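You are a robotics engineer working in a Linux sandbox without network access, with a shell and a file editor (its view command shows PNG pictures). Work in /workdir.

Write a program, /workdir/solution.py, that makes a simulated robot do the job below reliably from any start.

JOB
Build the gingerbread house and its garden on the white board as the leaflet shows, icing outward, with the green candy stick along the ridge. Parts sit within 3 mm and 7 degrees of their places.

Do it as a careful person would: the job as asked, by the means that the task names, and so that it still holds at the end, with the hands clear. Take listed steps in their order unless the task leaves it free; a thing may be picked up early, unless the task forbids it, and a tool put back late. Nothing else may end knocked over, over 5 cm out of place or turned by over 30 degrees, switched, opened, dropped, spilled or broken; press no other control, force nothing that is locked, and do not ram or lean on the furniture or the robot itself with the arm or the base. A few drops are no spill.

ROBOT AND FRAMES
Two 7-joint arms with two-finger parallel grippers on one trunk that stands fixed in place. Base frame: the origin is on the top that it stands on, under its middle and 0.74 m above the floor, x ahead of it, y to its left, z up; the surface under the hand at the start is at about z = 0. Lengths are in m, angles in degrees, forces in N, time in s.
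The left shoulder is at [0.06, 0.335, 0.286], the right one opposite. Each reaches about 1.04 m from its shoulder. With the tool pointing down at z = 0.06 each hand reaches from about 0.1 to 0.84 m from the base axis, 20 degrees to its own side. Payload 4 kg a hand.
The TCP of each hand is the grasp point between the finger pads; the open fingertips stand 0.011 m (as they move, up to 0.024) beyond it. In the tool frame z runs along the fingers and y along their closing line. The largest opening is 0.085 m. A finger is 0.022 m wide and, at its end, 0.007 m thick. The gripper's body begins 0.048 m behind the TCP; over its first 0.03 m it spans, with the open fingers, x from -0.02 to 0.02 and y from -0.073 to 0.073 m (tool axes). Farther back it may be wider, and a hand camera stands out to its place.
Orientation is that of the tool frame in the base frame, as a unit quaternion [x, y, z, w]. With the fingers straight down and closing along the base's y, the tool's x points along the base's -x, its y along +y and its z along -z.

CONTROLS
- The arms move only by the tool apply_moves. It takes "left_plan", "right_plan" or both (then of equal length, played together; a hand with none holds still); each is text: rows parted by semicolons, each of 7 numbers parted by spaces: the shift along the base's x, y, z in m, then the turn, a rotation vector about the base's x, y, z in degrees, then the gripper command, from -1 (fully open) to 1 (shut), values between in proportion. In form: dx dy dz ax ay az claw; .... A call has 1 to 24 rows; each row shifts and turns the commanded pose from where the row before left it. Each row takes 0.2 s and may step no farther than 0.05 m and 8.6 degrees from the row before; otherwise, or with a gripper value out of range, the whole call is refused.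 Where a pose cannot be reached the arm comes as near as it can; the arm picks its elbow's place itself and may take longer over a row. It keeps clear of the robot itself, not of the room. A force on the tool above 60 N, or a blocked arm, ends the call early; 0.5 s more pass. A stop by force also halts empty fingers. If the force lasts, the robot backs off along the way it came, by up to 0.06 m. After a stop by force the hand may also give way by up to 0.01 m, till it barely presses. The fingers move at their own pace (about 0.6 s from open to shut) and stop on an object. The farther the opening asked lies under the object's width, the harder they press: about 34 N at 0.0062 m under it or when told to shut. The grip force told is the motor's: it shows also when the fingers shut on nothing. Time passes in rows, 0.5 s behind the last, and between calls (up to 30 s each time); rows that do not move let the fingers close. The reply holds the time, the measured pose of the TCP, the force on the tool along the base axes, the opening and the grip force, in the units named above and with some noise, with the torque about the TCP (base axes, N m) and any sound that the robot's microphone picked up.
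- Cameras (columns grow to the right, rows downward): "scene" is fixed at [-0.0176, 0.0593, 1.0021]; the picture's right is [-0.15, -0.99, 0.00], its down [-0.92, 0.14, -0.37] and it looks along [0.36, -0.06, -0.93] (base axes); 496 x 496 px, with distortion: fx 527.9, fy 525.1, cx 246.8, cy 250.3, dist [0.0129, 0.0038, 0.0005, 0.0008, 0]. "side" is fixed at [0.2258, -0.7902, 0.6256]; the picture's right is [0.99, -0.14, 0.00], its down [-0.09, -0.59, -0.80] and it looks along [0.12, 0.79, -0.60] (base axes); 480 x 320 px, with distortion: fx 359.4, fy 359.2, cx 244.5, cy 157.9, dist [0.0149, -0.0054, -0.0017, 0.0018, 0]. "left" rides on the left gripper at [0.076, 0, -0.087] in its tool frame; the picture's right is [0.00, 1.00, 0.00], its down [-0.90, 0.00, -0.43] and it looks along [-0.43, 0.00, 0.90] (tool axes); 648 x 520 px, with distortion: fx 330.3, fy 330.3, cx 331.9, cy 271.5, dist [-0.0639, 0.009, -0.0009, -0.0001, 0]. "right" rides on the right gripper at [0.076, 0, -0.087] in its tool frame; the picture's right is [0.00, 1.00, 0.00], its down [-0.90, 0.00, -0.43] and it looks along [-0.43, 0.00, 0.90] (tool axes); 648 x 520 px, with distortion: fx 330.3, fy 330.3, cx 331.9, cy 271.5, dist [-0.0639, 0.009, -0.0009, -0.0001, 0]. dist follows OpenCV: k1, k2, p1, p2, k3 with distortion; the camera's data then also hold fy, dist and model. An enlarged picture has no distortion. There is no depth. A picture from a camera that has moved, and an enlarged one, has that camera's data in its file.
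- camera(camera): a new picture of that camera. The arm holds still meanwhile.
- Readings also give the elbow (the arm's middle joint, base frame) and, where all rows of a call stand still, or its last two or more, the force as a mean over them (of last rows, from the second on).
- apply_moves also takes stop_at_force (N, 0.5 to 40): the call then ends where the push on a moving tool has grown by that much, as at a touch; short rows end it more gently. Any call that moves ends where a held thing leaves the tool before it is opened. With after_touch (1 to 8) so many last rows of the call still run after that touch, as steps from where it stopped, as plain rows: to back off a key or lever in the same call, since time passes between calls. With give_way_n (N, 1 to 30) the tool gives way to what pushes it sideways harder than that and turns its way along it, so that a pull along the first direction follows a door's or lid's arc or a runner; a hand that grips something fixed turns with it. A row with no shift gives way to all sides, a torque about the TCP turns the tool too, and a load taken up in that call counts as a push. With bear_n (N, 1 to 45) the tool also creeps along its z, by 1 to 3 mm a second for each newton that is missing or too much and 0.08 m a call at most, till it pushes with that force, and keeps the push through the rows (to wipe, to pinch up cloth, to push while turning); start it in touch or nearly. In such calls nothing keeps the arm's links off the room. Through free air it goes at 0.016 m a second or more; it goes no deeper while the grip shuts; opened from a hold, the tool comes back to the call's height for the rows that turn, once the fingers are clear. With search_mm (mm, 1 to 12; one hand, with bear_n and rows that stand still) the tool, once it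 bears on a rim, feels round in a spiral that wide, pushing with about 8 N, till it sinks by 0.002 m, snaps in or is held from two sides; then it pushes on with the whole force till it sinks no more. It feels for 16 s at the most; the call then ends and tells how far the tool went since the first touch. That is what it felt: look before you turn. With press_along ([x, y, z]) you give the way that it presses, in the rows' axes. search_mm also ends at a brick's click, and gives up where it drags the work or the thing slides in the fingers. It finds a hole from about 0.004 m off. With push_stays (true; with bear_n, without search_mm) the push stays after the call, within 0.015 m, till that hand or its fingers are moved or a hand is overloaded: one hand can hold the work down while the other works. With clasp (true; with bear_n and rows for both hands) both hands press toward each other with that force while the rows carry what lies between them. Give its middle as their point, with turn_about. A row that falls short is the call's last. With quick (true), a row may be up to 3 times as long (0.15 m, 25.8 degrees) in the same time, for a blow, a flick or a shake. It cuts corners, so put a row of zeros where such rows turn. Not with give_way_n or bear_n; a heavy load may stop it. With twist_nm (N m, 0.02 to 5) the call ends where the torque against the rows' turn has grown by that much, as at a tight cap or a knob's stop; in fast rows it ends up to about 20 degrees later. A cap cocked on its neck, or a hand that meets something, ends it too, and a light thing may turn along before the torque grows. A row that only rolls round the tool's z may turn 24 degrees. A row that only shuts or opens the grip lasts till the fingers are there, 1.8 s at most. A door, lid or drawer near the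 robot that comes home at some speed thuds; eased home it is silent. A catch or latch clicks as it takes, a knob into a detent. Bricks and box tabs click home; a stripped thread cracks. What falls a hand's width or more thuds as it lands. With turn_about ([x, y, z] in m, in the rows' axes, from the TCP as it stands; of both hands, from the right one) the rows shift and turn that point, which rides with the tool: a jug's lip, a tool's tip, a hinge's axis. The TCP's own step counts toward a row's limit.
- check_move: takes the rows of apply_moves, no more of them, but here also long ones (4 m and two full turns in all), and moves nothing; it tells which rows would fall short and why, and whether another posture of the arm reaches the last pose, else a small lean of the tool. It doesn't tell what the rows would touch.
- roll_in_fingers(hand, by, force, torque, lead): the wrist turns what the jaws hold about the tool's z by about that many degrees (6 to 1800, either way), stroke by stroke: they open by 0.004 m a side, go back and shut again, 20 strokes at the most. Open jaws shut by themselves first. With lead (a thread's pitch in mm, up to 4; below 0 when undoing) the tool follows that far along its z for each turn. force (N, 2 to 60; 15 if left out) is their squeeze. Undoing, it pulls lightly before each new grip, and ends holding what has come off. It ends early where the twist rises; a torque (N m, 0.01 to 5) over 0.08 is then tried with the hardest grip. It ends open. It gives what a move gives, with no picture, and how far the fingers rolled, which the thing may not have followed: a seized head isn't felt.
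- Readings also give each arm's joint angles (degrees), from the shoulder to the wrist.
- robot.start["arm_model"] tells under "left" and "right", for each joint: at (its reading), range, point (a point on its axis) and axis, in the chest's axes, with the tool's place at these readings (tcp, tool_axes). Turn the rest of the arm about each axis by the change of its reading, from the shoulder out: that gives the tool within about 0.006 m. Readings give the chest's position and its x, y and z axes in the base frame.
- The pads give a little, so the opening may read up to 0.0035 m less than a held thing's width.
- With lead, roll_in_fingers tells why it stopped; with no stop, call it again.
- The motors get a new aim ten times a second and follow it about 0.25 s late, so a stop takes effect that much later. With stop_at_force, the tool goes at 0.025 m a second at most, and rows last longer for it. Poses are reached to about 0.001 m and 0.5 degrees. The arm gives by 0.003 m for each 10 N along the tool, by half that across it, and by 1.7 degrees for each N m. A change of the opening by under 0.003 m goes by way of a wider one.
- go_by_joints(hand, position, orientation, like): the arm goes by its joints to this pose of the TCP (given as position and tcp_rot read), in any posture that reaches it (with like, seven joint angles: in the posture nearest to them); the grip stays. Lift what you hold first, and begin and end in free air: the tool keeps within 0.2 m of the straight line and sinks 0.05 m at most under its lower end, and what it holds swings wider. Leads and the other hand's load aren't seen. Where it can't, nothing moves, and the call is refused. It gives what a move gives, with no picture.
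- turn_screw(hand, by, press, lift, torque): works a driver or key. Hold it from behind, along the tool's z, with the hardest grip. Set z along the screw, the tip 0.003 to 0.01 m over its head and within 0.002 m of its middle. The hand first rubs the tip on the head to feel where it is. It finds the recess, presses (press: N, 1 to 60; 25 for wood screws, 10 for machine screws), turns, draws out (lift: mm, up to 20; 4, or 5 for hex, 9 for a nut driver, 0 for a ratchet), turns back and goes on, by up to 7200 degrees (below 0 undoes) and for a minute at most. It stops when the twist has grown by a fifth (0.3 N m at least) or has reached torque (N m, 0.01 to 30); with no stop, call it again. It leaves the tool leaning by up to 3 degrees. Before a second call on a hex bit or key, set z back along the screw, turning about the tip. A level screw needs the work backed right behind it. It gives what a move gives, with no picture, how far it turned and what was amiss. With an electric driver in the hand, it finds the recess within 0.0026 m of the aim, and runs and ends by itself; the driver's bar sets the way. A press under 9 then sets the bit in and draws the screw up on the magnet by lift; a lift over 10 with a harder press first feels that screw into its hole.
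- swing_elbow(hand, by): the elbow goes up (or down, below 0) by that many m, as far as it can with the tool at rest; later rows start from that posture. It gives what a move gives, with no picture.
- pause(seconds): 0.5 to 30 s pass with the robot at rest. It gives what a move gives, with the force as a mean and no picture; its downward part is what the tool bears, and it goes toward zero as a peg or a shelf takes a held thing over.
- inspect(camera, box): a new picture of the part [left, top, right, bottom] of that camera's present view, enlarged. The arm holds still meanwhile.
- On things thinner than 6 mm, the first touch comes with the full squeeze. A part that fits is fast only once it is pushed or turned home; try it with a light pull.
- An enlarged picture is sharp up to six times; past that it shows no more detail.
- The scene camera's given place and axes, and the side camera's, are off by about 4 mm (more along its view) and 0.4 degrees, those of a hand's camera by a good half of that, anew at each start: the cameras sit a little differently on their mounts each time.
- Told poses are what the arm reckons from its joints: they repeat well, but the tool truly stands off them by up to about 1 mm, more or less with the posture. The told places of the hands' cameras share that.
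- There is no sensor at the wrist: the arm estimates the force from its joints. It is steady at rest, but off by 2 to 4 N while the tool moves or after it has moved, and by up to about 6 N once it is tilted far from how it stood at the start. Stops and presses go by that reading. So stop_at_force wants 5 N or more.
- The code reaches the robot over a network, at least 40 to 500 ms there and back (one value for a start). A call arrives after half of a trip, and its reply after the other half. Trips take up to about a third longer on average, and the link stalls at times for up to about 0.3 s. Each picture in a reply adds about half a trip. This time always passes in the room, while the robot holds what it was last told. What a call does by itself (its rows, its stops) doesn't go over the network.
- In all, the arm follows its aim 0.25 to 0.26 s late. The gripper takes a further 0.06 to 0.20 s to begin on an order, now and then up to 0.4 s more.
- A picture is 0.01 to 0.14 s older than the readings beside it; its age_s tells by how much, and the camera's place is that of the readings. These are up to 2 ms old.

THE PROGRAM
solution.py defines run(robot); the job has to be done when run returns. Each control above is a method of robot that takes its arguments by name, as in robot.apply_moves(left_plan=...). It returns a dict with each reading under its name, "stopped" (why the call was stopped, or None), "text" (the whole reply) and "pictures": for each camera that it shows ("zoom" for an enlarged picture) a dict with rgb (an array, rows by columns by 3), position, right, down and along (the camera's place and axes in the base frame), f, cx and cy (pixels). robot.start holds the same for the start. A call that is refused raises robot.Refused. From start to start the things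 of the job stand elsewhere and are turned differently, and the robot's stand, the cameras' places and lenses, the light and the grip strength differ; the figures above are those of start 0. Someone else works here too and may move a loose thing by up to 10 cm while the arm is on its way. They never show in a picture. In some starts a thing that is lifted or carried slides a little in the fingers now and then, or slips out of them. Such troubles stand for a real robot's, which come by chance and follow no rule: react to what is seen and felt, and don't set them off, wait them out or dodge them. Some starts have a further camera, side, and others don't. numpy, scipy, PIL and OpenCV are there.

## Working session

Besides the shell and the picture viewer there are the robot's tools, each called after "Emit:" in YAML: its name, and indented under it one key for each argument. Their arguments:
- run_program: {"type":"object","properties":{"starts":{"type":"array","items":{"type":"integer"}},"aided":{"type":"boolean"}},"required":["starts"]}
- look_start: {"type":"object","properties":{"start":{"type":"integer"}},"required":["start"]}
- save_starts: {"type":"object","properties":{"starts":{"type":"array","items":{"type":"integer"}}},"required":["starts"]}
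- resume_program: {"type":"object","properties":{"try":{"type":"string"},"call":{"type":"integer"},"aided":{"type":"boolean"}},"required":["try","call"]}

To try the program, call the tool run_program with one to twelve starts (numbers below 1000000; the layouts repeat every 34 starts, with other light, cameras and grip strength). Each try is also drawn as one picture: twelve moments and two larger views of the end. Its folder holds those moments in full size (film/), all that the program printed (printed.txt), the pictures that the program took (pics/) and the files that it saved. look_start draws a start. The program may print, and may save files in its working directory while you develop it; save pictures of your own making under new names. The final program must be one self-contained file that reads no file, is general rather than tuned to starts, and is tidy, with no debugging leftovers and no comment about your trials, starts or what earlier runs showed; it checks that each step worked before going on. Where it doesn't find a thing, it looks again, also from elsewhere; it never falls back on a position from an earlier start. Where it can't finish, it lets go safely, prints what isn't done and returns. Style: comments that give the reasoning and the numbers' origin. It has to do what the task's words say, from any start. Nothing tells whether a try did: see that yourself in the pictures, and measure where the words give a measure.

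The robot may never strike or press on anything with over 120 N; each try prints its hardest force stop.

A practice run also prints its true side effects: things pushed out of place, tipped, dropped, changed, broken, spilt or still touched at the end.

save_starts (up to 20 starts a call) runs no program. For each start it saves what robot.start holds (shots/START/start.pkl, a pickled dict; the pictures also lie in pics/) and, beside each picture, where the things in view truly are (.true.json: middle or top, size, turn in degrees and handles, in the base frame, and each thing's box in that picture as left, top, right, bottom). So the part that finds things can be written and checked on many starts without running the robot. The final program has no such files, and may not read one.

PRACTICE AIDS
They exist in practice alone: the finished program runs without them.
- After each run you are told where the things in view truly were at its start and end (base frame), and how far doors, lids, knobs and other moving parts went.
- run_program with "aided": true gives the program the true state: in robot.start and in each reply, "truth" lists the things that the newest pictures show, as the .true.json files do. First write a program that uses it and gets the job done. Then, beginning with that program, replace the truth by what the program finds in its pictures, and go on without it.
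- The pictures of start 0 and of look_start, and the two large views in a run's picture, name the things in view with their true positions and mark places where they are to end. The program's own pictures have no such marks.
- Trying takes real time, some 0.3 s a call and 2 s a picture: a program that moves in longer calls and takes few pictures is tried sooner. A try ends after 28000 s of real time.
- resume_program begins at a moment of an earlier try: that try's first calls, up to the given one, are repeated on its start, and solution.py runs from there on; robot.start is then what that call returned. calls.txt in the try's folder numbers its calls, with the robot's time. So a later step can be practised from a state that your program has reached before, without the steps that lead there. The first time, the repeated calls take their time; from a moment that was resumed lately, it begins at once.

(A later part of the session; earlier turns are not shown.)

View /workdir/v/a.png

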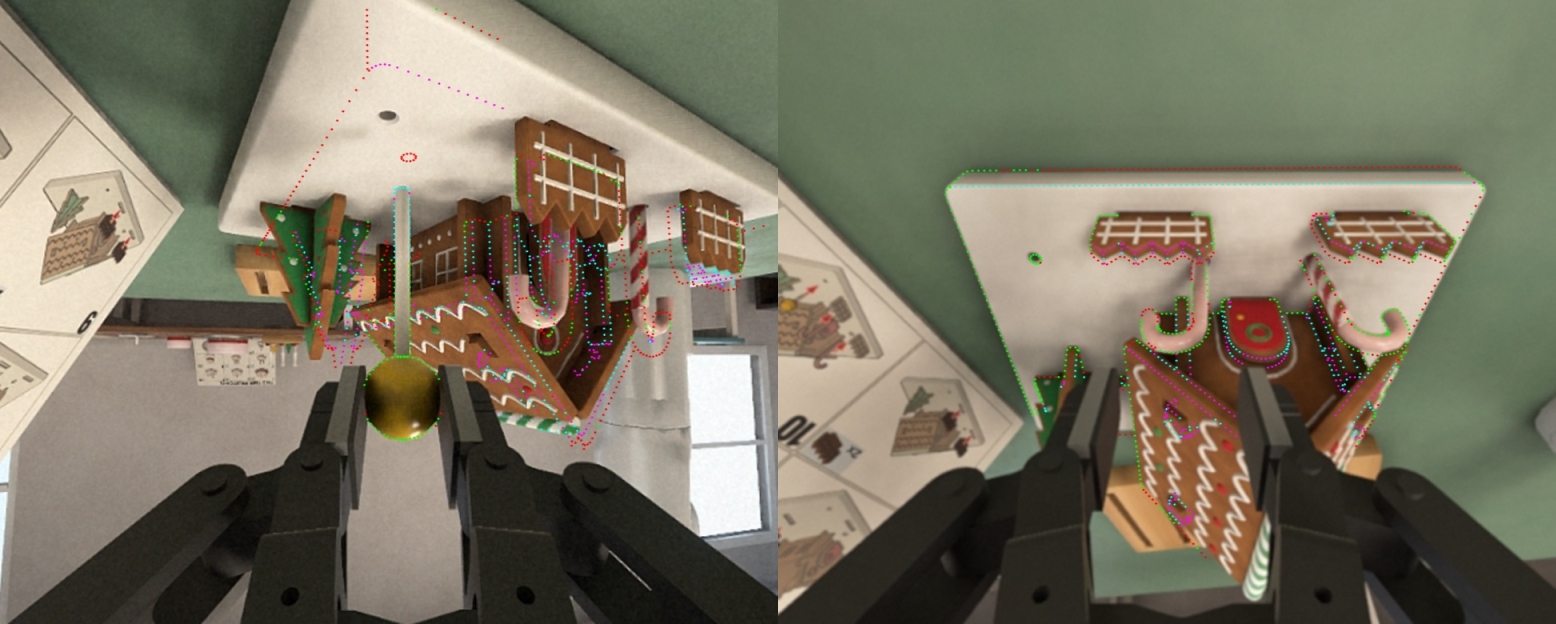

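```bash
cd /workdir; wc -l src/*.py hooks.py dev.py; cat src/a_math.py src/b_shapes.py
```

```text
   83 src/a_math.py
  211 src/b_shapes.py
   82 src/c_kin.py
  213 src/d_vision.py
   83 src/e_room.py
  106 src/f_search.py
  144 src/g_kit.py
  378 src/h_plan.py
  161 src/i_hands.py
  246 src/j_job.py
   49 hooks.py
   64 dev.py
 1820 total
import itertools

import cv2
import numpy as np
from scipy.ndimage import gaussian_filter1d
from scipy.sparse.csgraph import dijkstra
from scipy.spatial.transform import Rotation

HANDS = ("left", "right")


class Failed(Exception):
    """A step did not work; the text says why."""


# ---------------------------------------------------------------- poses (4 x 4, mm and degrees)

def vec(*values):
    return np.array(values, float)


def unit(v):
    return v / np.maximum(np.linalg.norm(v, axis=-1, keepdims=True), 1e-12)


def pose(rotation, position):
    T = np.eye(4)
    T[:3, :3], T[:3, 3] = rotation, position
    return T


def shift(x=0.0, y=0.0, z=0.0):
    return pose(np.eye(3), (x, y, z))


def turn(x=0.0, y=0.0, z=0.0):
    """The turn by this rotation vector."""
    return pose(cv2.Rodrigues(np.radians(vec(x, y, z)))[0], (0, 0, 0))


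def flat(x, y, yaw, z=0.0):
    return shift(x, y, z) @ turn(z=yaw)


def small(six):
    return shift(*six[:3]) @ turn(*six[3:])


def inv(T):
    return pose(T[:3, :3].T, -T[:3, :3].T @ T[:3, 3])


def apply(T, points):
    return points @ T[:3, :3].T + T[:3, 3]


def step(a, b):
    """Shift and rotation vector from pose a to pose b, in the axes that both are given in."""
    return np.r_[b[:3, 3] - a[:3, 3], Rotation.from_matrix(b[:3, :3] @ a[:3, :3].T).as_rotvec(degrees=True)]


def moved(T, six):
    """The pose T after such a step."""
    return pose(turn(*six[3:])[:3, :3] @ T[:3, :3], T[:3, 3] + six[:3])


def apart(a, b):
    """Distance and angle between two poses."""
    d = step(a, b)
    return np.linalg.norm(d[:3]), np.linalg.norm(d[3:])


def yaw_of(T):
    return np.degrees(np.arctan2(T[1, 0], T[0, 0]))


def turns_about(axis, angles):
    """One rotation matrix for each angle (radians) about the same unit axis."""
    K = np.cross(np.eye(3), axis)
    return np.eye(3) + np.sin(angles)[:, None, None] * K + (1 - np.cos(angles))[:, None, None] * (K @ K)


DOWN = turn(y=180)  # fingers straight down, closing along y, the camera on the side of -x
# ---------------------------------------------------------------- the kit
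# All sizes were measured in close pictures of the parts. A plate's frame has x along it, z up from the
# line that it rests on, and its iced face looking along -y.

COLOURS = {"table": (88, 112, 86), "board": (195, 190, 180), "wood": (170, 128, 72), "ginger": (130, 76, 38),
           "pink": (175, 135, 130), "white": (195, 195, 190), "yellow": (205, 160, 25), "paper": (190, 178, 155),
           "dark": (40, 40, 40), "pad": (100, 98, 98)}
MATERIALS = list(COLOURS)
PLATE = 3.3  # half of a plate's thickness


class Shape:
    """Flat faces for drawing, with their edges for fitting, and boxes for keeping clear of it."""

    def __init__(self):
        self.faces, self.boxes, self.marks = [], [], []

    def prism(self, loops, half, material, T=np.eye(4)):
        """An outline in x and z (anticlockwise; holes after it, clockwise), this thick along y."""
        near, far = ([apply(T, np.insert(np.array(loop, float), 1, y, 1)) for loop in loops] for y in (-half, half))
        self.faces += [(near, material), ([loop[::-1] for loop in far], material)]
        for a, b in zip(near, far):
            self.faces += [([np.array([a[k], a[k - 1], b[k - 1], b[k]])], material) for k in range(len(a))]
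        return self

    def block(self, low, high, material, T=np.eye(4)):
        loop = [(low[0], low[2]), (high[0], low[2]), (high[0], high[2]), (low[0], high[2])]
        return self.prism([loop], (high[1] - low[1]) / 2, material, T @ shift(y=(high[1] + low[1]) / 2))

    def tube(self, path, radii, material, T=np.eye(4), sides=14):
        """A round body along a path in x and z."""
        path = np.insert(np.array(path, float), 1, 0, 1)
        across = np.cross(vec(0, 1, 0), unit(np.gradient(path, axis=0)))
        angles = np.linspace(0, 2 * np.pi, sides, endpoint=False)[:, None]
        rings = [apply(T, p + r * (np.cos(angles) * u + np.sin(angles) * vec(0, 1, 0)))
                 for p, u, r in zip(path, across, np.broadcast_to(radii, len(path)))]
        self.faces += [([rings[0][::-1]], material), ([rings[-1]], material)]
        for a, b in zip(rings, rings[1:]):
            self.faces += [([np.array([a[k - 1], a[k], b[k], b[k - 1]])], material) for k in range(sides)]
        return self

    def box(self, low, high, T=np.eye(4)):
        self.boxes.append((T @ shift(*np.add(low, high) / 2), np.subtract(high, low) / 2))
        return self

    def slabs(self, *spans):
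        """Boxes of a plate's thickness, each given as half width, bottom and top."""
        for half, bottom, top in spans:
            self.box((-half, -PLATE, bottom), (half, PLATE, top))
        return self

    def finish(self):
        self.normals = np.array([unit(np.cross(f[0], np.roll(f[0], -1, 0)).sum(0)) for f, _ in self.faces])
        self.offsets = np.array([n @ f[0][0] for n, (f, _) in zip(self.normals, self.faces)])
        self.materials = np.array([MATERIALS.index(m) for _, m in self.faces])
        found = {}
        for i, (loops, _) in enumerate(self.faces):
            for loop in loops:
                for a, b in zip(loop, np.roll(loop, -1, 0)):
                    found.setdefault(frozenset((tuple(a.round(3)), tuple(b.round(3)))), []).append((a, b, i))
        pairs = [e for e in found.values() if len(e) == 2]
        self.edges = np.array([e[0][:2] for e in pairs])
        self.edge_faces = np.array([(e[0][2], e[1][2]) for e in pairs])
        self.sharp = (self.normals[self.edge_faces[:, 0]] * self.normals[self.edge_faces[:, 1]]).sum(1) < 0.6
        self.corners = np.unique(self.edges.reshape(-1, 3), axis=0)
        self.middle = (self.corners.min(0) + self.corners.max(0)) / 2
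        self.radius = np.linalg.norm(self.corners - self.middle, axis=1).max()
        return self


def mirrored(half):
    """The whole outline from its right half, given from the bottom up."""
    left = [(-x, z) for x, z in half[::-1] if x > 0]
    return list(half) + left


def arc(x, z, radius, start, end, count):
    angles = np.radians(np.linspace(start, end, count))
    return list(zip(x + radius * np.cos(angles), z + radius * np.sin(angles)))


def rounded(x, z, radius, middle=0.0):
    """A rectangle of these half sizes with round corners."""
    return mirrored(arc(x - radius, middle - z + radius, radius, -90, 0, 4)
                    + arc(x - radius, middle + z - radius, radius, 0, 90, 4))


def tab(half):
    return [(half - 1.5, -10), (half, -8), (half, 0)]


APEX = 105.5  # the gables' peak over the board; their slopes fall at 45 degrees
SLOPE = shift(z=APEX) @ turn(y=45)  # x down the right-hand slope, z out of it


def gable(doorway):
    lug = apply(SLOPE, vec((61, 0, 0), (61, 0, 7.5), (59.5, 0, 10), (48.5, 0, 10), (47, 0, 7.5), (47, 0, 0)))
    half = [(35, 0), (36.2, 2.5), (36.2, 29.5), (43.8, 29.5), (43.8, 2.5), (45, 0), (56, 0), (56, APEX - 56)]
    half = doorway + half + [(x, z) for x, _, z in lug] + [(0, APEX)]
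    shape = Shape().prism([mirrored(half)], PLATE, "ginger").slabs((56, 0, APEX - 56))
    shape.box((0, -PLATE, -66), (66, PLATE, 0), SLOPE)
    for side in (np.eye(4), turn(z=180)):
        shape.box((60, -PLATE, -30), (79, PLATE, 0), side @ SLOPE).box((47, -PLATE, 0), (61, PLATE, 10), side @ SLOPE)
    return shape.finish()


def kit():
    boughs = [(31, 0), (31, 4), (19, 24.2), (24.7, 24.2), (14, 45), (18.7, 45)]
    wall = tab(25) + [(60, 0), (60, 59), (50, 59), (48.8, 56.5), (48.8, 29.5), (41.2, 29.5), (41.2, 56.5), (40, 59)]
    fence = tab(18) + [(28, 0), (28, 26), (21, 34), (14, 26), (7, 34), (0, 26)]
    tabbed = tab(15) + boughs + [(9.6, 62), (5, 62), (3.8, 59.5), (3.8, 31)]
    pointed = [(3.8, 31), (3.8, 2.5), (5, 0)] + boughs + [(0, 80)]
    lug_holes = [[(x - 4.2, 29), (x - 4.2, 44.4), (x + 4.2, 44.4), (x + 4.2, 29)] for x in (-45, 45)]
    hook = [(12.5 - x, z) for x, z in arc(0, 65, 12.5, 0, 180, 9)]
    ball = np.radians(np.linspace(11, 172, 11))
    return {
        "wall": Shape().prism([mirrored(wall)], PLATE, "ginger").slabs((60, 0, 59), (25, -10, 0)).finish(),
        "door gable": gable(arc(0, 28, 13, 84, 0, 6) + [(13, 0)]),
        "window gable": gable([]),
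        "roof": Shape().prism([rounded(68, 45, 3, 45)] + lug_holes, PLATE, "ginger").slabs((68, 0, 90)).finish(),
        "door": Shape().prism([mirrored(tab(11) + [(16, 0)] + arc(0, 30, 16, 0, 82, 6))], PLATE, "ginger")
                       .slabs((16, 0, 38), (11, -10, 46)).finish(),
        "fence": Shape().prism([mirrored(fence)], PLATE, "ginger").slabs((28, 0, 34), (18, -10, 0)).finish(),
        "tabbed tree": Shape().prism([mirrored(tabbed)], PLATE, "ginger")
                              .slabs((15, -10, 0), (31, 0, 14), (25, 14, 34), (19, 34, 53), (14, 53, 62)).finish(),
        "pointed tree": Shape().prism([mirrored(pointed)], PLATE, "ginger")
                               .slabs((31, 0, 14), (25, 14, 34), (19, 34, 53), (14, 53, 66), (7, 66, 80)).finish(),
        # The round parts stand on their origin. A cane's hook points along x.
        "cane": Shape().tube([(0, 0)] + hook + [(25, 59)], 4, "pink")
                       .box((-4, -4, 0), (4, 4, 70)).box((-4, -4, 59), (29, 4, 81.5)).finish(),
        "stick": Shape().tube([(0, 0), (0, 130)], 5.5, "white").box((-5.5, -5.5, 0), (5.5, 5.5, 130)).finish(),
        "lollipop": Shape().tube([(0, 0), (0, 54.3)], 2.5, "white")
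                           .tube([(0, z) for z in 67 - 13 * np.cos(ball)], 13 * np.sin(ball), "yellow")
                           .box((-2.5, -2.5, 0), (2.5, 2.5, 55)).box((-12, -12, 55), (12, 12, 79)).finish(),
    }


# The openings in the board and the racks. Slots: middle, yaw and half length. Holes: middle and radius.
SLOTS = {"board": [(-65, 25, 90, 25.6), (15, 25, 90, 25.6), (86, 35, 0, 15.6), (-25, -30, 0, 11.6),
                   (-79, -82, 0, 18.6), (29, -82, 0, 18.6)],
         "large rack": [(0, 46 * k - 115, 0, half) for k, half in enumerate((25.6, 25.6, 56.6, 56.6, 68.6, 68.6))],
         "small rack": [(-30, 46 * k - 115, 0, half) for k, half in enumerate((11.6, 18.6, 18.6, 15.6, 31.6))]}
HOLES = {"board": [(-55, -58, 4.4), (5, -58, 4.4), (95, -60, 3)], "large rack": [],
         "small rack": [(45, -110, 3), (45, -50, 4.4), (45, 10, 4.4), (45, 70, 6)]}
REST_HEIGHT = {"board": 20, "large rack": 22, "small rack": 22, "leaflet": 0}


def slab(kind, half_x, half_y, radius, material):
    """The board or a rack; its origin is the middle of its top."""
    height = REST_HEIGHT[kind]
    shape = Shape().prism([rounded(half_x, half_y, radius)], height / 2, material, shift(z=-height / 2) @ turn(x=-90))
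    # The openings look dark from the foot of their 1.2 mm chamfer on.
    shape.marks = [apply(flat(x, y, yaw, -1.2), vec((-1, -1, 0), (1, -1, 0), (1, 1, 0), (-1, 1, 0)) * (half, 3.8, 0))
                   for x, y, yaw, half in SLOTS[kind]]
    shape.marks += [np.insert(np.array(arc(x, y, r, 0, 330, 12)), 2, -1.2, 1) for x, y, r in HOLES[kind]]
    return shape.box((-half_x, -half_y, -height), (half_x, half_y, 0)).finish()


SHAPES = kit()
SHAPES["board"] = slab("board", 130, 100, 5, "board")
SHAPES["large rack"] = slab("large rack", 80, 135, 4, "wood")
SHAPES["small rack"] = slab("small rack", 75, 135, 4, "wood")
# The leaflet is A3 and leans back by 30 degrees on a stand; its origin is the middle of its lower edge.
SHAPES["leaflet"] = (Shape().block((-210, 0, 0), (210, 4, 297), "paper", turn(x=-30))
                     .box((-210, 0, 0), (210, 6, 297), turn(x=-30)).box((-210, 140, 0), (210, 200, 240))
                     .box((-210, 70, 0), (210, 140, 120)).finish())

# Where the kit's parts stand in the racks: in a row 46 mm apart, on their shoulders or 11 mm deep.
RACK_PLACES = {
    "large rack": [("wall", shift(0, -115)), ("wall", shift(0, -69)),
                   ("door gable", shift(0, -23, -11)), ("window gable", shift(0, 23, -11)),
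                   ("roof", shift(0, 69, -11)), ("roof", shift(0, 115, -11))],
    "small rack": [("door", shift(-30, -115)), ("fence", shift(-30, -69)), ("fence", shift(-30, -23)),
                   ("tabbed tree", shift(-30, 23)), ("pointed tree", shift(-30, 69, -11)),
                   ("cane", flat(45, -50, 90, -18) @ turn(y=2.5)), ("cane", flat(45, 10, 90, -18) @ turn(y=2.5)),
                   ("stick", shift(45, 70, -18))],
}


def finger_tip(width):
    """How far the fingertips stand beyond the TCP: each finger swings on a link 57.1 mm long."""
    return np.sqrt(57.1 ** 2 - (width / 2 - 5) ** 2) - 32.5


def finger_links(width):
    """The inner and the outer link of the finger on the +y side: a frame with z along it, length and half width."""
    inner, tip = width / 2, finger_tip(width)
    elbow = (np.interp(width, (0, 25, 85), (55, 58, 61)), np.interp(width, (0, 25, 85), (-60, -66, -85)))
    for a, b, half in (((inner + 8.2, tip - 43), (13.2, -75), 19), ((inner + 25, tip - 49), elbow, 7.5)):
        y, z = np.subtract(b, a)
        yield shift(0, *a) @ turn(x=np.degrees(np.arctan2(-y, z))), np.hypot(y, z), half


def finger_pads(width):
    shape, tip = Shape(), finger_tip(width)
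    outline = mirrored([(11, tip - 37.5)] + arc(6, tip - 5, 5, 0, 90, 4))
    for side in (1, -1):
        shape.prism([outline], 0.5, "dark", shift(y=side * (width / 2 + 0.5)))
        shape.prism([outline], 2.8, "pad", shift(y=side * (width / 2 + 3.81)))
    return shape.finish()


def finger_bodies(width):
    """What else of the gripper its own camera sees; drawn a little large, since it only hides things."""
    shape, inner, tip = Shape(), width / 2, finger_tip(width)
    for side in (np.eye(4), turn(z=180)):
        shape.block((-8, inner + 6.5, tip - 45), (8, inner + 14, tip - 6), "dark", side)
        shape.block((-8, inner + 6.5, tip - 56), (8, inner + 31, tip - 38), "dark", side)
        for frame, length, half in finger_links(width):
            shape.block((-half, -7, -6), (half, 7, length + 6), "dark", side @ frame)
    return shape.block((-14, -25, -70), (14, 25, -45), "dark").finish()
```

```bash
cd /workdir; cat src/c_kin.py src/d_vision.py
```

```text
# ---------------------------------------------------------------- the arms' kinematics

class Chain:
    """One arm, from robot.start["arm_model"]. Every method works on a whole batch."""

    def __init__(self, model, chest):
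        self.limits = np.array(model["range"], float)
        points = apply(chest, 1000 * np.array(model["point"]))
        axes = unit(np.array(model["axis"]) @ chest[:3, :3].T)
        tool = chest @ pose(Rotation.from_matrix(np.array(model["tool_axes"]).T).as_matrix(),
                            1000 * np.array(model["tcp"]))
        # Turn each joint back to zero, where the arm points straight up.
        for j, angle in enumerate(model["at"]):
            back = shift(*points[j]) @ turn(*(-angle * axes[j])) @ shift(*-points[j])
            points[j + 1:], axes[j + 1:] = apply(back, points[j + 1:]), axes[j + 1:] @ back[:3, :3].T
            tool = back @ tool
        self.points, self.axes, self.tool = points, axes, tool
        self.signs = np.sign(axes[:, 1] + axes[:, 2])
        self.shoulder = points[1]
        self.upper, self.fore = points[3, 2] - points[1, 2], points[5, 2] - points[3, 2]
        self.hand = tool[2, 3] - points[5, 2]

    def forward(self, q):
        """Tool poses, and each joint's point and axis, for the postures q."""
        q = np.radians(np.atleast_2d(q))
        R, t = np.tile(np.eye(3), (len(q), 1, 1)), np.zeros((len(q), 3))
        points, axes = np.empty((len(q), 7, 3)), np.empty((len(q), 7, 3))
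        for j in range(7):
            points[:, j], axes[:, j] = R @ self.points[j] + t, R @ self.axes[j]
            R = R @ turns_about(self.axes[j], q[:, j])
            t = points[:, j] - R @ self.points[j]
        T = np.tile(np.eye(4), (len(q), 1, 1))
        T[:, :3, :3], T[:, :3, 3] = R @ self.tool[:3, :3], R @ self.tool[:3, 3] + t
        return T, points, axes

    def refine(self, q, goals, rounds=4):
        """The postures nearest to q that reach the goals, and whether they do."""
        q = np.array(q, float)
        for k in range(rounds + 1):
            T, points, axes = self.forward(q)
            spin = np.cross(T[:, :3, :3], goals[:, :3, :3], axis=1).sum(2) / 2
            error = np.c_[(goals[:, :3, 3] - T[:, :3, 3]) / self.hand, spin]
            if k < rounds:
                J = np.concatenate([np.cross(axes, T[:, None, :3, 3] - points) / self.hand, axes], 2)
                gain = np.linalg.solve(J.transpose(0, 2, 1) @ J + 1e-3 * np.eye(6), error[..., None])
                q += np.degrees(J @ gain)[..., 0]
        return q, np.abs(error).max(1) < 0.005

    def slack(self, q):
        """Degrees left to the nearest joint limit."""
        return np.minimum(q - self.limits[:, 0], self.limits[:, 1] - q).min(-1)

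    def postures(self, goals, swivels=(0, 25, -25, 50, -50, 75, -75)):
        """All postures that roughly reach the goals, with the number of the goal that each belongs to.

        The closed form for a ball-jointed shoulder and wrist gives them for each swivel of the elbow
        (0 is straight up); refine then takes care of the real arm's small offsets.
        """
        index = np.repeat(np.arange(len(goals)), len(swivels))
        swivel = np.radians(np.tile(swivels, len(goals)))[:, None]
        line = goals[index, :3, 3] - self.hand * goals[index, :3, 2] - self.shoulder
        reach, along = np.linalg.norm(line, axis=1, keepdims=True), unit(line)
        up = unit(vec(0, 0, 1) - along * along[:, 2:])
        out = up * np.cos(swivel) + np.cross(along, up) * np.sin(swivel)
        cos = np.clip((self.upper ** 2 + reach ** 2 - self.fore ** 2) / (2 * self.upper * reach), -1, 1)
        upper = along * cos + out * np.sqrt(1 - cos ** 2)
        hinge = np.cross(out, along)
        bend = np.arccos(np.clip((unit(line - self.upper * upper) * upper).sum(1), -1, 1))
        shoulder = np.stack([np.cross(hinge, upper), hinge, upper], 2)
        forearm = shoulder @ turns_about(vec(0, 1, 0), bend)
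        wrist = forearm.transpose(0, 2, 1) @ goals[index, :3, :3] @ self.tool[:3, :3].T

        def zyz(R, side):
            return np.c_[np.arctan2(side * R[:, 1, 2], side * R[:, 0, 2]),
                         side * np.arccos(np.clip(R[:, 2, 2], -1, 1)),
                         np.arctan2(side * R[:, 2, 1], -side * R[:, 2, 0])]

        sides = list(itertools.product((1, -1), repeat=2))
        q = np.degrees(np.vstack([np.c_[zyz(shoulder, a), bend, zyz(wrist, b)] for a, b in sides])) * self.signs
        index = np.tile(index, len(sides))
        keep = (self.slack(q) > 2) & np.tile(cos[:, 0] < 0.995, len(sides))
        return q[keep], index[keep]
# ---------------------------------------------------------------- pictures, and fitting shapes to them

class View:
    """A picture without distortion, and the pose of the camera that took it."""

    def __init__(self, picture):
        self.f, self.centre = picture["f"], vec(picture["cx"], picture["cy"])
        rgb = np.ascontiguousarray(picture["rgb"])
        if picture.get("dist") is not None:
            ideal = np.array([(self.f, 0, picture["cx"]), (0, self.f, picture["cy"]), (0, 0, 1)])
            real = ideal.copy()
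            real[1, 1] = picture.get("fy", self.f)
            rgb = cv2.undistort(rgb, real, np.array(picture["dist"], float), None, ideal)
        self.rgb = rgb.astype(np.float32)
        self.size = vec(*rgb.shape[1::-1])
        axes = np.array([picture["right"], picture["down"], picture["along"]]).T
        self.T = pose(Rotation.from_matrix(axes).as_matrix(), 1000 * np.array(picture["position"]))

    def pixels(self, seen):
        """Pixels of points that are given in the camera's frame."""
        return self.centre + self.f * seen[..., :2] / np.maximum(seen[..., 2:], 1e-3)

    def project(self, points):
        return self.pixels(apply(inv(self.T), points))

    def inside(self, pixels, margin=0):
        return ((pixels >= margin) & (pixels <= self.size - 1 - margin)).all(-1)

    def rays(self, pixels):
        pixels = np.asarray(pixels, float)
        return np.concatenate([(pixels - self.centre) / self.f, np.ones_like(pixels[..., :1])], -1) @ self.T[:3, :3].T

    def on_level(self, pixels, z):
        rays = self.rays(pixels)
        return self.T[:3, 3] + rays * (z - self.T[2, 3]) / np.minimum(rays[..., 2:], -1e-3)

    def colours(self, pixels):
        maps = np.asarray(pixels, np.float32)
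        return cv2.remap(self.rgb, maps[..., 0], maps[..., 1], cv2.INTER_LINEAR, borderMode=cv2.BORDER_REPLICATE)


def clipped(loop, near=15.0):
    """The part of a loop that lies before the camera."""
    if loop[:, 2].min() >= near:
        return loop
    kept = []
    for a, b in zip(loop, np.roll(loop, -1, 0)):
        if a[2] >= near:
            kept.append(a)
        if (a[2] >= near) != (b[2] >= near):
            kept.append(a + (b - a) * (near - a[2]) / (b[2] - a[2]))
    return np.array(kept).reshape(-1, 3)


def render(view, bodies):
    """For each pixel: one over the depth, the number of the body (-1: the table) and its material.

    bodies are pairs of a shape and its pose in the camera's frame.
    """
    width, height = view.size.astype(int)
    nearness = np.zeros((height, width), np.float32)
    which, material = np.full((height, width), -1, np.int16), np.zeros((height, width), np.int8)
    us = ((np.arange(width) - view.centre[0]) / view.f).astype(np.float32)
    vs = ((np.arange(height) - view.centre[1]) / view.f).astype(np.float32)
    for number, (shape, T) in enumerate(bodies):
        normals = shape.normals @ T[:3, :3].T
        offsets = shape.offsets + normals @ T[:3, 3]
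        for i in np.flatnonzero(offsets < -1e-3):
            loops = [np.clip(view.pixels(c), -2e4, 2e4) for c in (clipped(apply(T, p)) for p in shape.faces[i][0])
                     if len(c)]
            if not loops:
                continue
            x0, y0 = np.maximum(np.floor(loops[0].min(0)), 0).astype(int)
            x1, y1 = np.minimum(np.ceil(loops[0].max(0)) + 1, view.size).astype(int)
            if x1 <= x0 or y1 <= y0:
                continue
            mask = np.zeros((y1 - y0, x1 - x0), np.uint8)
            cv2.fillPoly(mask, [np.round((p - (x0, y0)) * 16).astype(np.int32) for p in loops], 1, shift=4)
            a, b, c = normals[i] / offsets[i]
            depths = np.maximum(apply(T, shape.faces[i][0][0])[:, 2], 15)
            near = np.clip(a * us[x0:x1] + b * vs[y0:y1, None] + c, 1 / depths.max(), 1 / depths.min())
            area = np.s_[y0:y1, x0:x1]
            front = (mask > 0) & (near > nearness[area])
            nearness[area][front], which[area][front], material[area][front] = near[front], number, shape.materials[i]
    return nearness, which, material


# Differences of log colour don't depend on exposure or colour cast. Brightness counts least, since
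# shadows change it as much as materials do.
FEATURES = vec((1, -1, 0), (0, 0.6, -0.6), (0.12, 0.17, 0.06))
SIGNATURES = np.log(np.array(list(COLOURS.values())) + 8.0) @ FEATURES.T


class Edges:
    """Points on the visible edges of some bodies, and the colour steps found near each in a picture."""

    def __init__(self, view, bodies, tracked, reach):
        self.view = view
        nearness, which, material = render(view, bodies)
        parts = [(np.full(len(p[0]), k), *p) for k in tracked for p in [self.outline(view, *bodies[k])]]
        body, points, ways, marks = (np.concatenate(column) for column in zip(*parts))
        poses = np.array([T for _, T in bodies])[body]
        seen = np.einsum("nij,nj->ni", poses[:, :3, :3], points) + poses[:, :3, 3]
        pixels = view.pixels(seen)
        along = unit(view.pixels(seen + 0.1 * np.einsum("nij,nj->ni", poses[:, :3, :3], ways)) - pixels)
        normals = np.c_[-along[:, 1], along[:, 0]]
        keep = view.inside(pixels, 5) & (seen[:, 2] > 20)
        body, points, marks, seen, pixels, normals = (a[keep] for a in (body, points, marks, seen, pixels, normals))

        # What the drawing shows on the two sides tells whether an edge is visible, and how it should look.
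        sides = [tuple(np.round(pixels + s * normals).astype(int).T[::-1]) for s in (-2.5, 2.5)]
        slack = 3 + 8 * seen[:, 2] / view.f
        hidden = [(nearness[s] > 1 / np.maximum(seen[:, 2] - np.where(which[s] == body, 3 * slack, slack), 1))
                  for s in sides]
        own = [which[s] == body for s in sides]
        before, after = material[sides[0]], material[sides[1]]
        keep = ~hidden[0] & ~hidden[1] & np.where(marks, own[0] & own[1], own[0] | own[1])
        self.body, self.points, self.normals = body[keep], points[keep], normals[keep]
        self.pixels, self.scale = pixels[keep], seen[keep, 2] / view.f
        # An opening is darker than what surrounds it, in the same hue.
        self.contrast = np.where(marks[:, None], (0, 0, 0.25), SIGNATURES[after] - SIGNATURES[before])[keep]
        self.distinct = np.linalg.norm(self.contrast, axis=1) > 0.05
        self.search(reach)

    @staticmethod
    def outline(view, shape, T):
        """Points every 5 pixels on creases, silhouettes and marks, with the edges' directions."""
        eye = inv(T)[:3, 3]
        facing = (shape.normals @ eye > shape.offsets)[shape.edge_faces]
        edges = shape.edges[(facing[:, 0] != facing[:, 1]) | (facing[:, 0] & shape.sharp)]
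        count = len(edges)
        edges = np.concatenate([edges] + [np.stack([m, np.roll(m, -1, 0)], 1) for m in shape.marks])
        ends = np.clip(view.pixels(apply(T, edges)), -2000, 2600)
        lengths = np.linalg.norm(ends[:, 1] - ends[:, 0], axis=1)
        counts = np.where(lengths > 1.5, np.ceil(lengths / 5), 0).astype(int)
        edge = np.repeat(np.arange(len(edges)), counts)
        part = (np.arange(len(edge)) - np.repeat(np.cumsum(counts) - counts, counts) + 0.5) / counts[edge]
        ways = edges[edge, 1] - edges[edge, 0]
        return edges[edge, 0] + part[:, None] * ways, unit(ways), edge >= count

    def search(self, reach):
        """The peaks of the expected colour step along each normal: their offsets (pixels) and merits."""
        self.offsets = self.merits = np.zeros((len(self.pixels), 1))
        if not len(self.pixels):
            return
        span = int(np.clip(reach / np.median(self.scale), 3, 70)) + 4
        steps = np.arange(-span, span + 1.0)
        line = self.pixels[:, None] + steps[:, None] * self.normals[:, None]
        along = np.c_[self.normals[:, 1], -self.normals[:, 0]][:, None]
        profile = sum(self.view.colours(line + s * along) for s in (-1.2, 0, 1.2)) / 3
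        slope = gaussian_filter1d(profile, 1.0, 1, order=1) / (gaussian_filter1d(profile, 3.0, 1) + 8) @ FEATURES.T
        answer = np.where(self.distinct[:, None], np.einsum("nsk,nk->ns", slope, unit(self.contrast)),
                          np.abs(slope[..., 2]))
        a, b, c = answer[:, :-2], answer[:, 1:-1], answer[:, 2:]
        peak = (b > a) & (b >= c) & (b > 0.006)
        self.offsets = steps[1:-1] + np.where(peak, 0.5 * (c - a) / np.maximum(2 * b - a - c, 1e-9), 0)
        self.merits = np.where(peak, b ** 2 / (b ** 2 + 0.02 ** 2) * np.sqrt(np.abs(b) / b.max(1, keepdims=True)
                                                                             .clip(1e-6)), 0)

    def shifts(self, bodies):
        """How far (pixels) each point lies along its normal when the bodies have these poses."""
        poses = np.array([T for _, T in bodies])[self.body]
        seen = np.einsum("nij,nj->ni", poses[:, :3, :3], self.points) + poses[:, :3, 3]
        return ((self.view.pixels(seen) - self.pixels) * self.normals).sum(1)

    def match(self, shifts, width):
        """The likeliest peak for each point: its distance (mm) and its weight (0 to 1)."""
        misses = (self.offsets - shifts[:, None]) * self.scale[:, None]
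        weights = self.merits * np.exp(-0.5 * (misses / np.hypot(width, 0.8 * self.scale)[:, None]) ** 2)
        best = np.arange(len(shifts)), weights.argmax(1)
        return misses[best], weights[best]


class Fit:
    """Finds the numbers x for which drawn edges lie on the edges in the pictures.

    scene(x, k) gives the bodies in the frame of view k's camera; the first `tracked` of them are fitted,
    the others only hide things or lie behind them. sigma is how far each number is expected to be from 0.
    Each of the widths (mm) is one round, from coarse to fine.
    """

    def __init__(self, views, scene, tracked, sigma, widths):
        sigma = np.array(sigma, float)
        self.x = np.zeros(len(sigma))
        for width in widths:
            self.edges = [Edges(v, scene(self.x, k), range(tracked), 2.5 * width) for k, v in enumerate(views)]

            def shifts(x):
                return [e.shifts(scene(x, k)) for k, e in enumerate(self.edges)]

            def in_mm(values):
                return np.concatenate([v * e.scale for v, e in zip(values, self.edges)])

            here = in_mm(shifts(self.x))
            J = np.array([(in_mm(shifts(self.x + 0.05 * d)) - here) / 0.05 for d in np.eye(len(sigma))]).T
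            # Neighbouring points err together: 10 mm of edge count as one measurement of 0.25 mm.
            trust = np.concatenate([np.where(e.distinct, 1, 0.5) * 5 * e.scale / 10 / (0.25 ** 2 + (0.3 * e.scale) ** 2)
                                    for e in self.edges])
            for narrow in np.linspace(1, 0.5, 6):
                matches = [e.match(s, width * narrow) for e, s in zip(self.edges, shifts(self.x))]
                misses, weights = (np.concatenate(column) for column in zip(*matches))
                W = J.T * (weights * trust)
                self.information = W @ J + np.diag(sigma ** -2.0)
                self.x = self.x + np.linalg.solve(self.information, W @ misses - self.x / sigma ** 2)
        self.matches = [e.match(s, 0.5) for e, s in zip(self.edges, shifts(self.x))]

    def support(self, body=None):
        """The share of a body's distinct edges that the pictures confirm, and their length (mm)."""
        found = length = 0.0
        for edges, (_, weights) in zip(self.edges, self.matches):
            lengths = 5 * edges.scale * edges.distinct * (body is None or edges.body == body)
            found, length = found + lengths @ (weights > 0.12), length + lengths.sum()
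        return found / max(length, 1e-6), length
```

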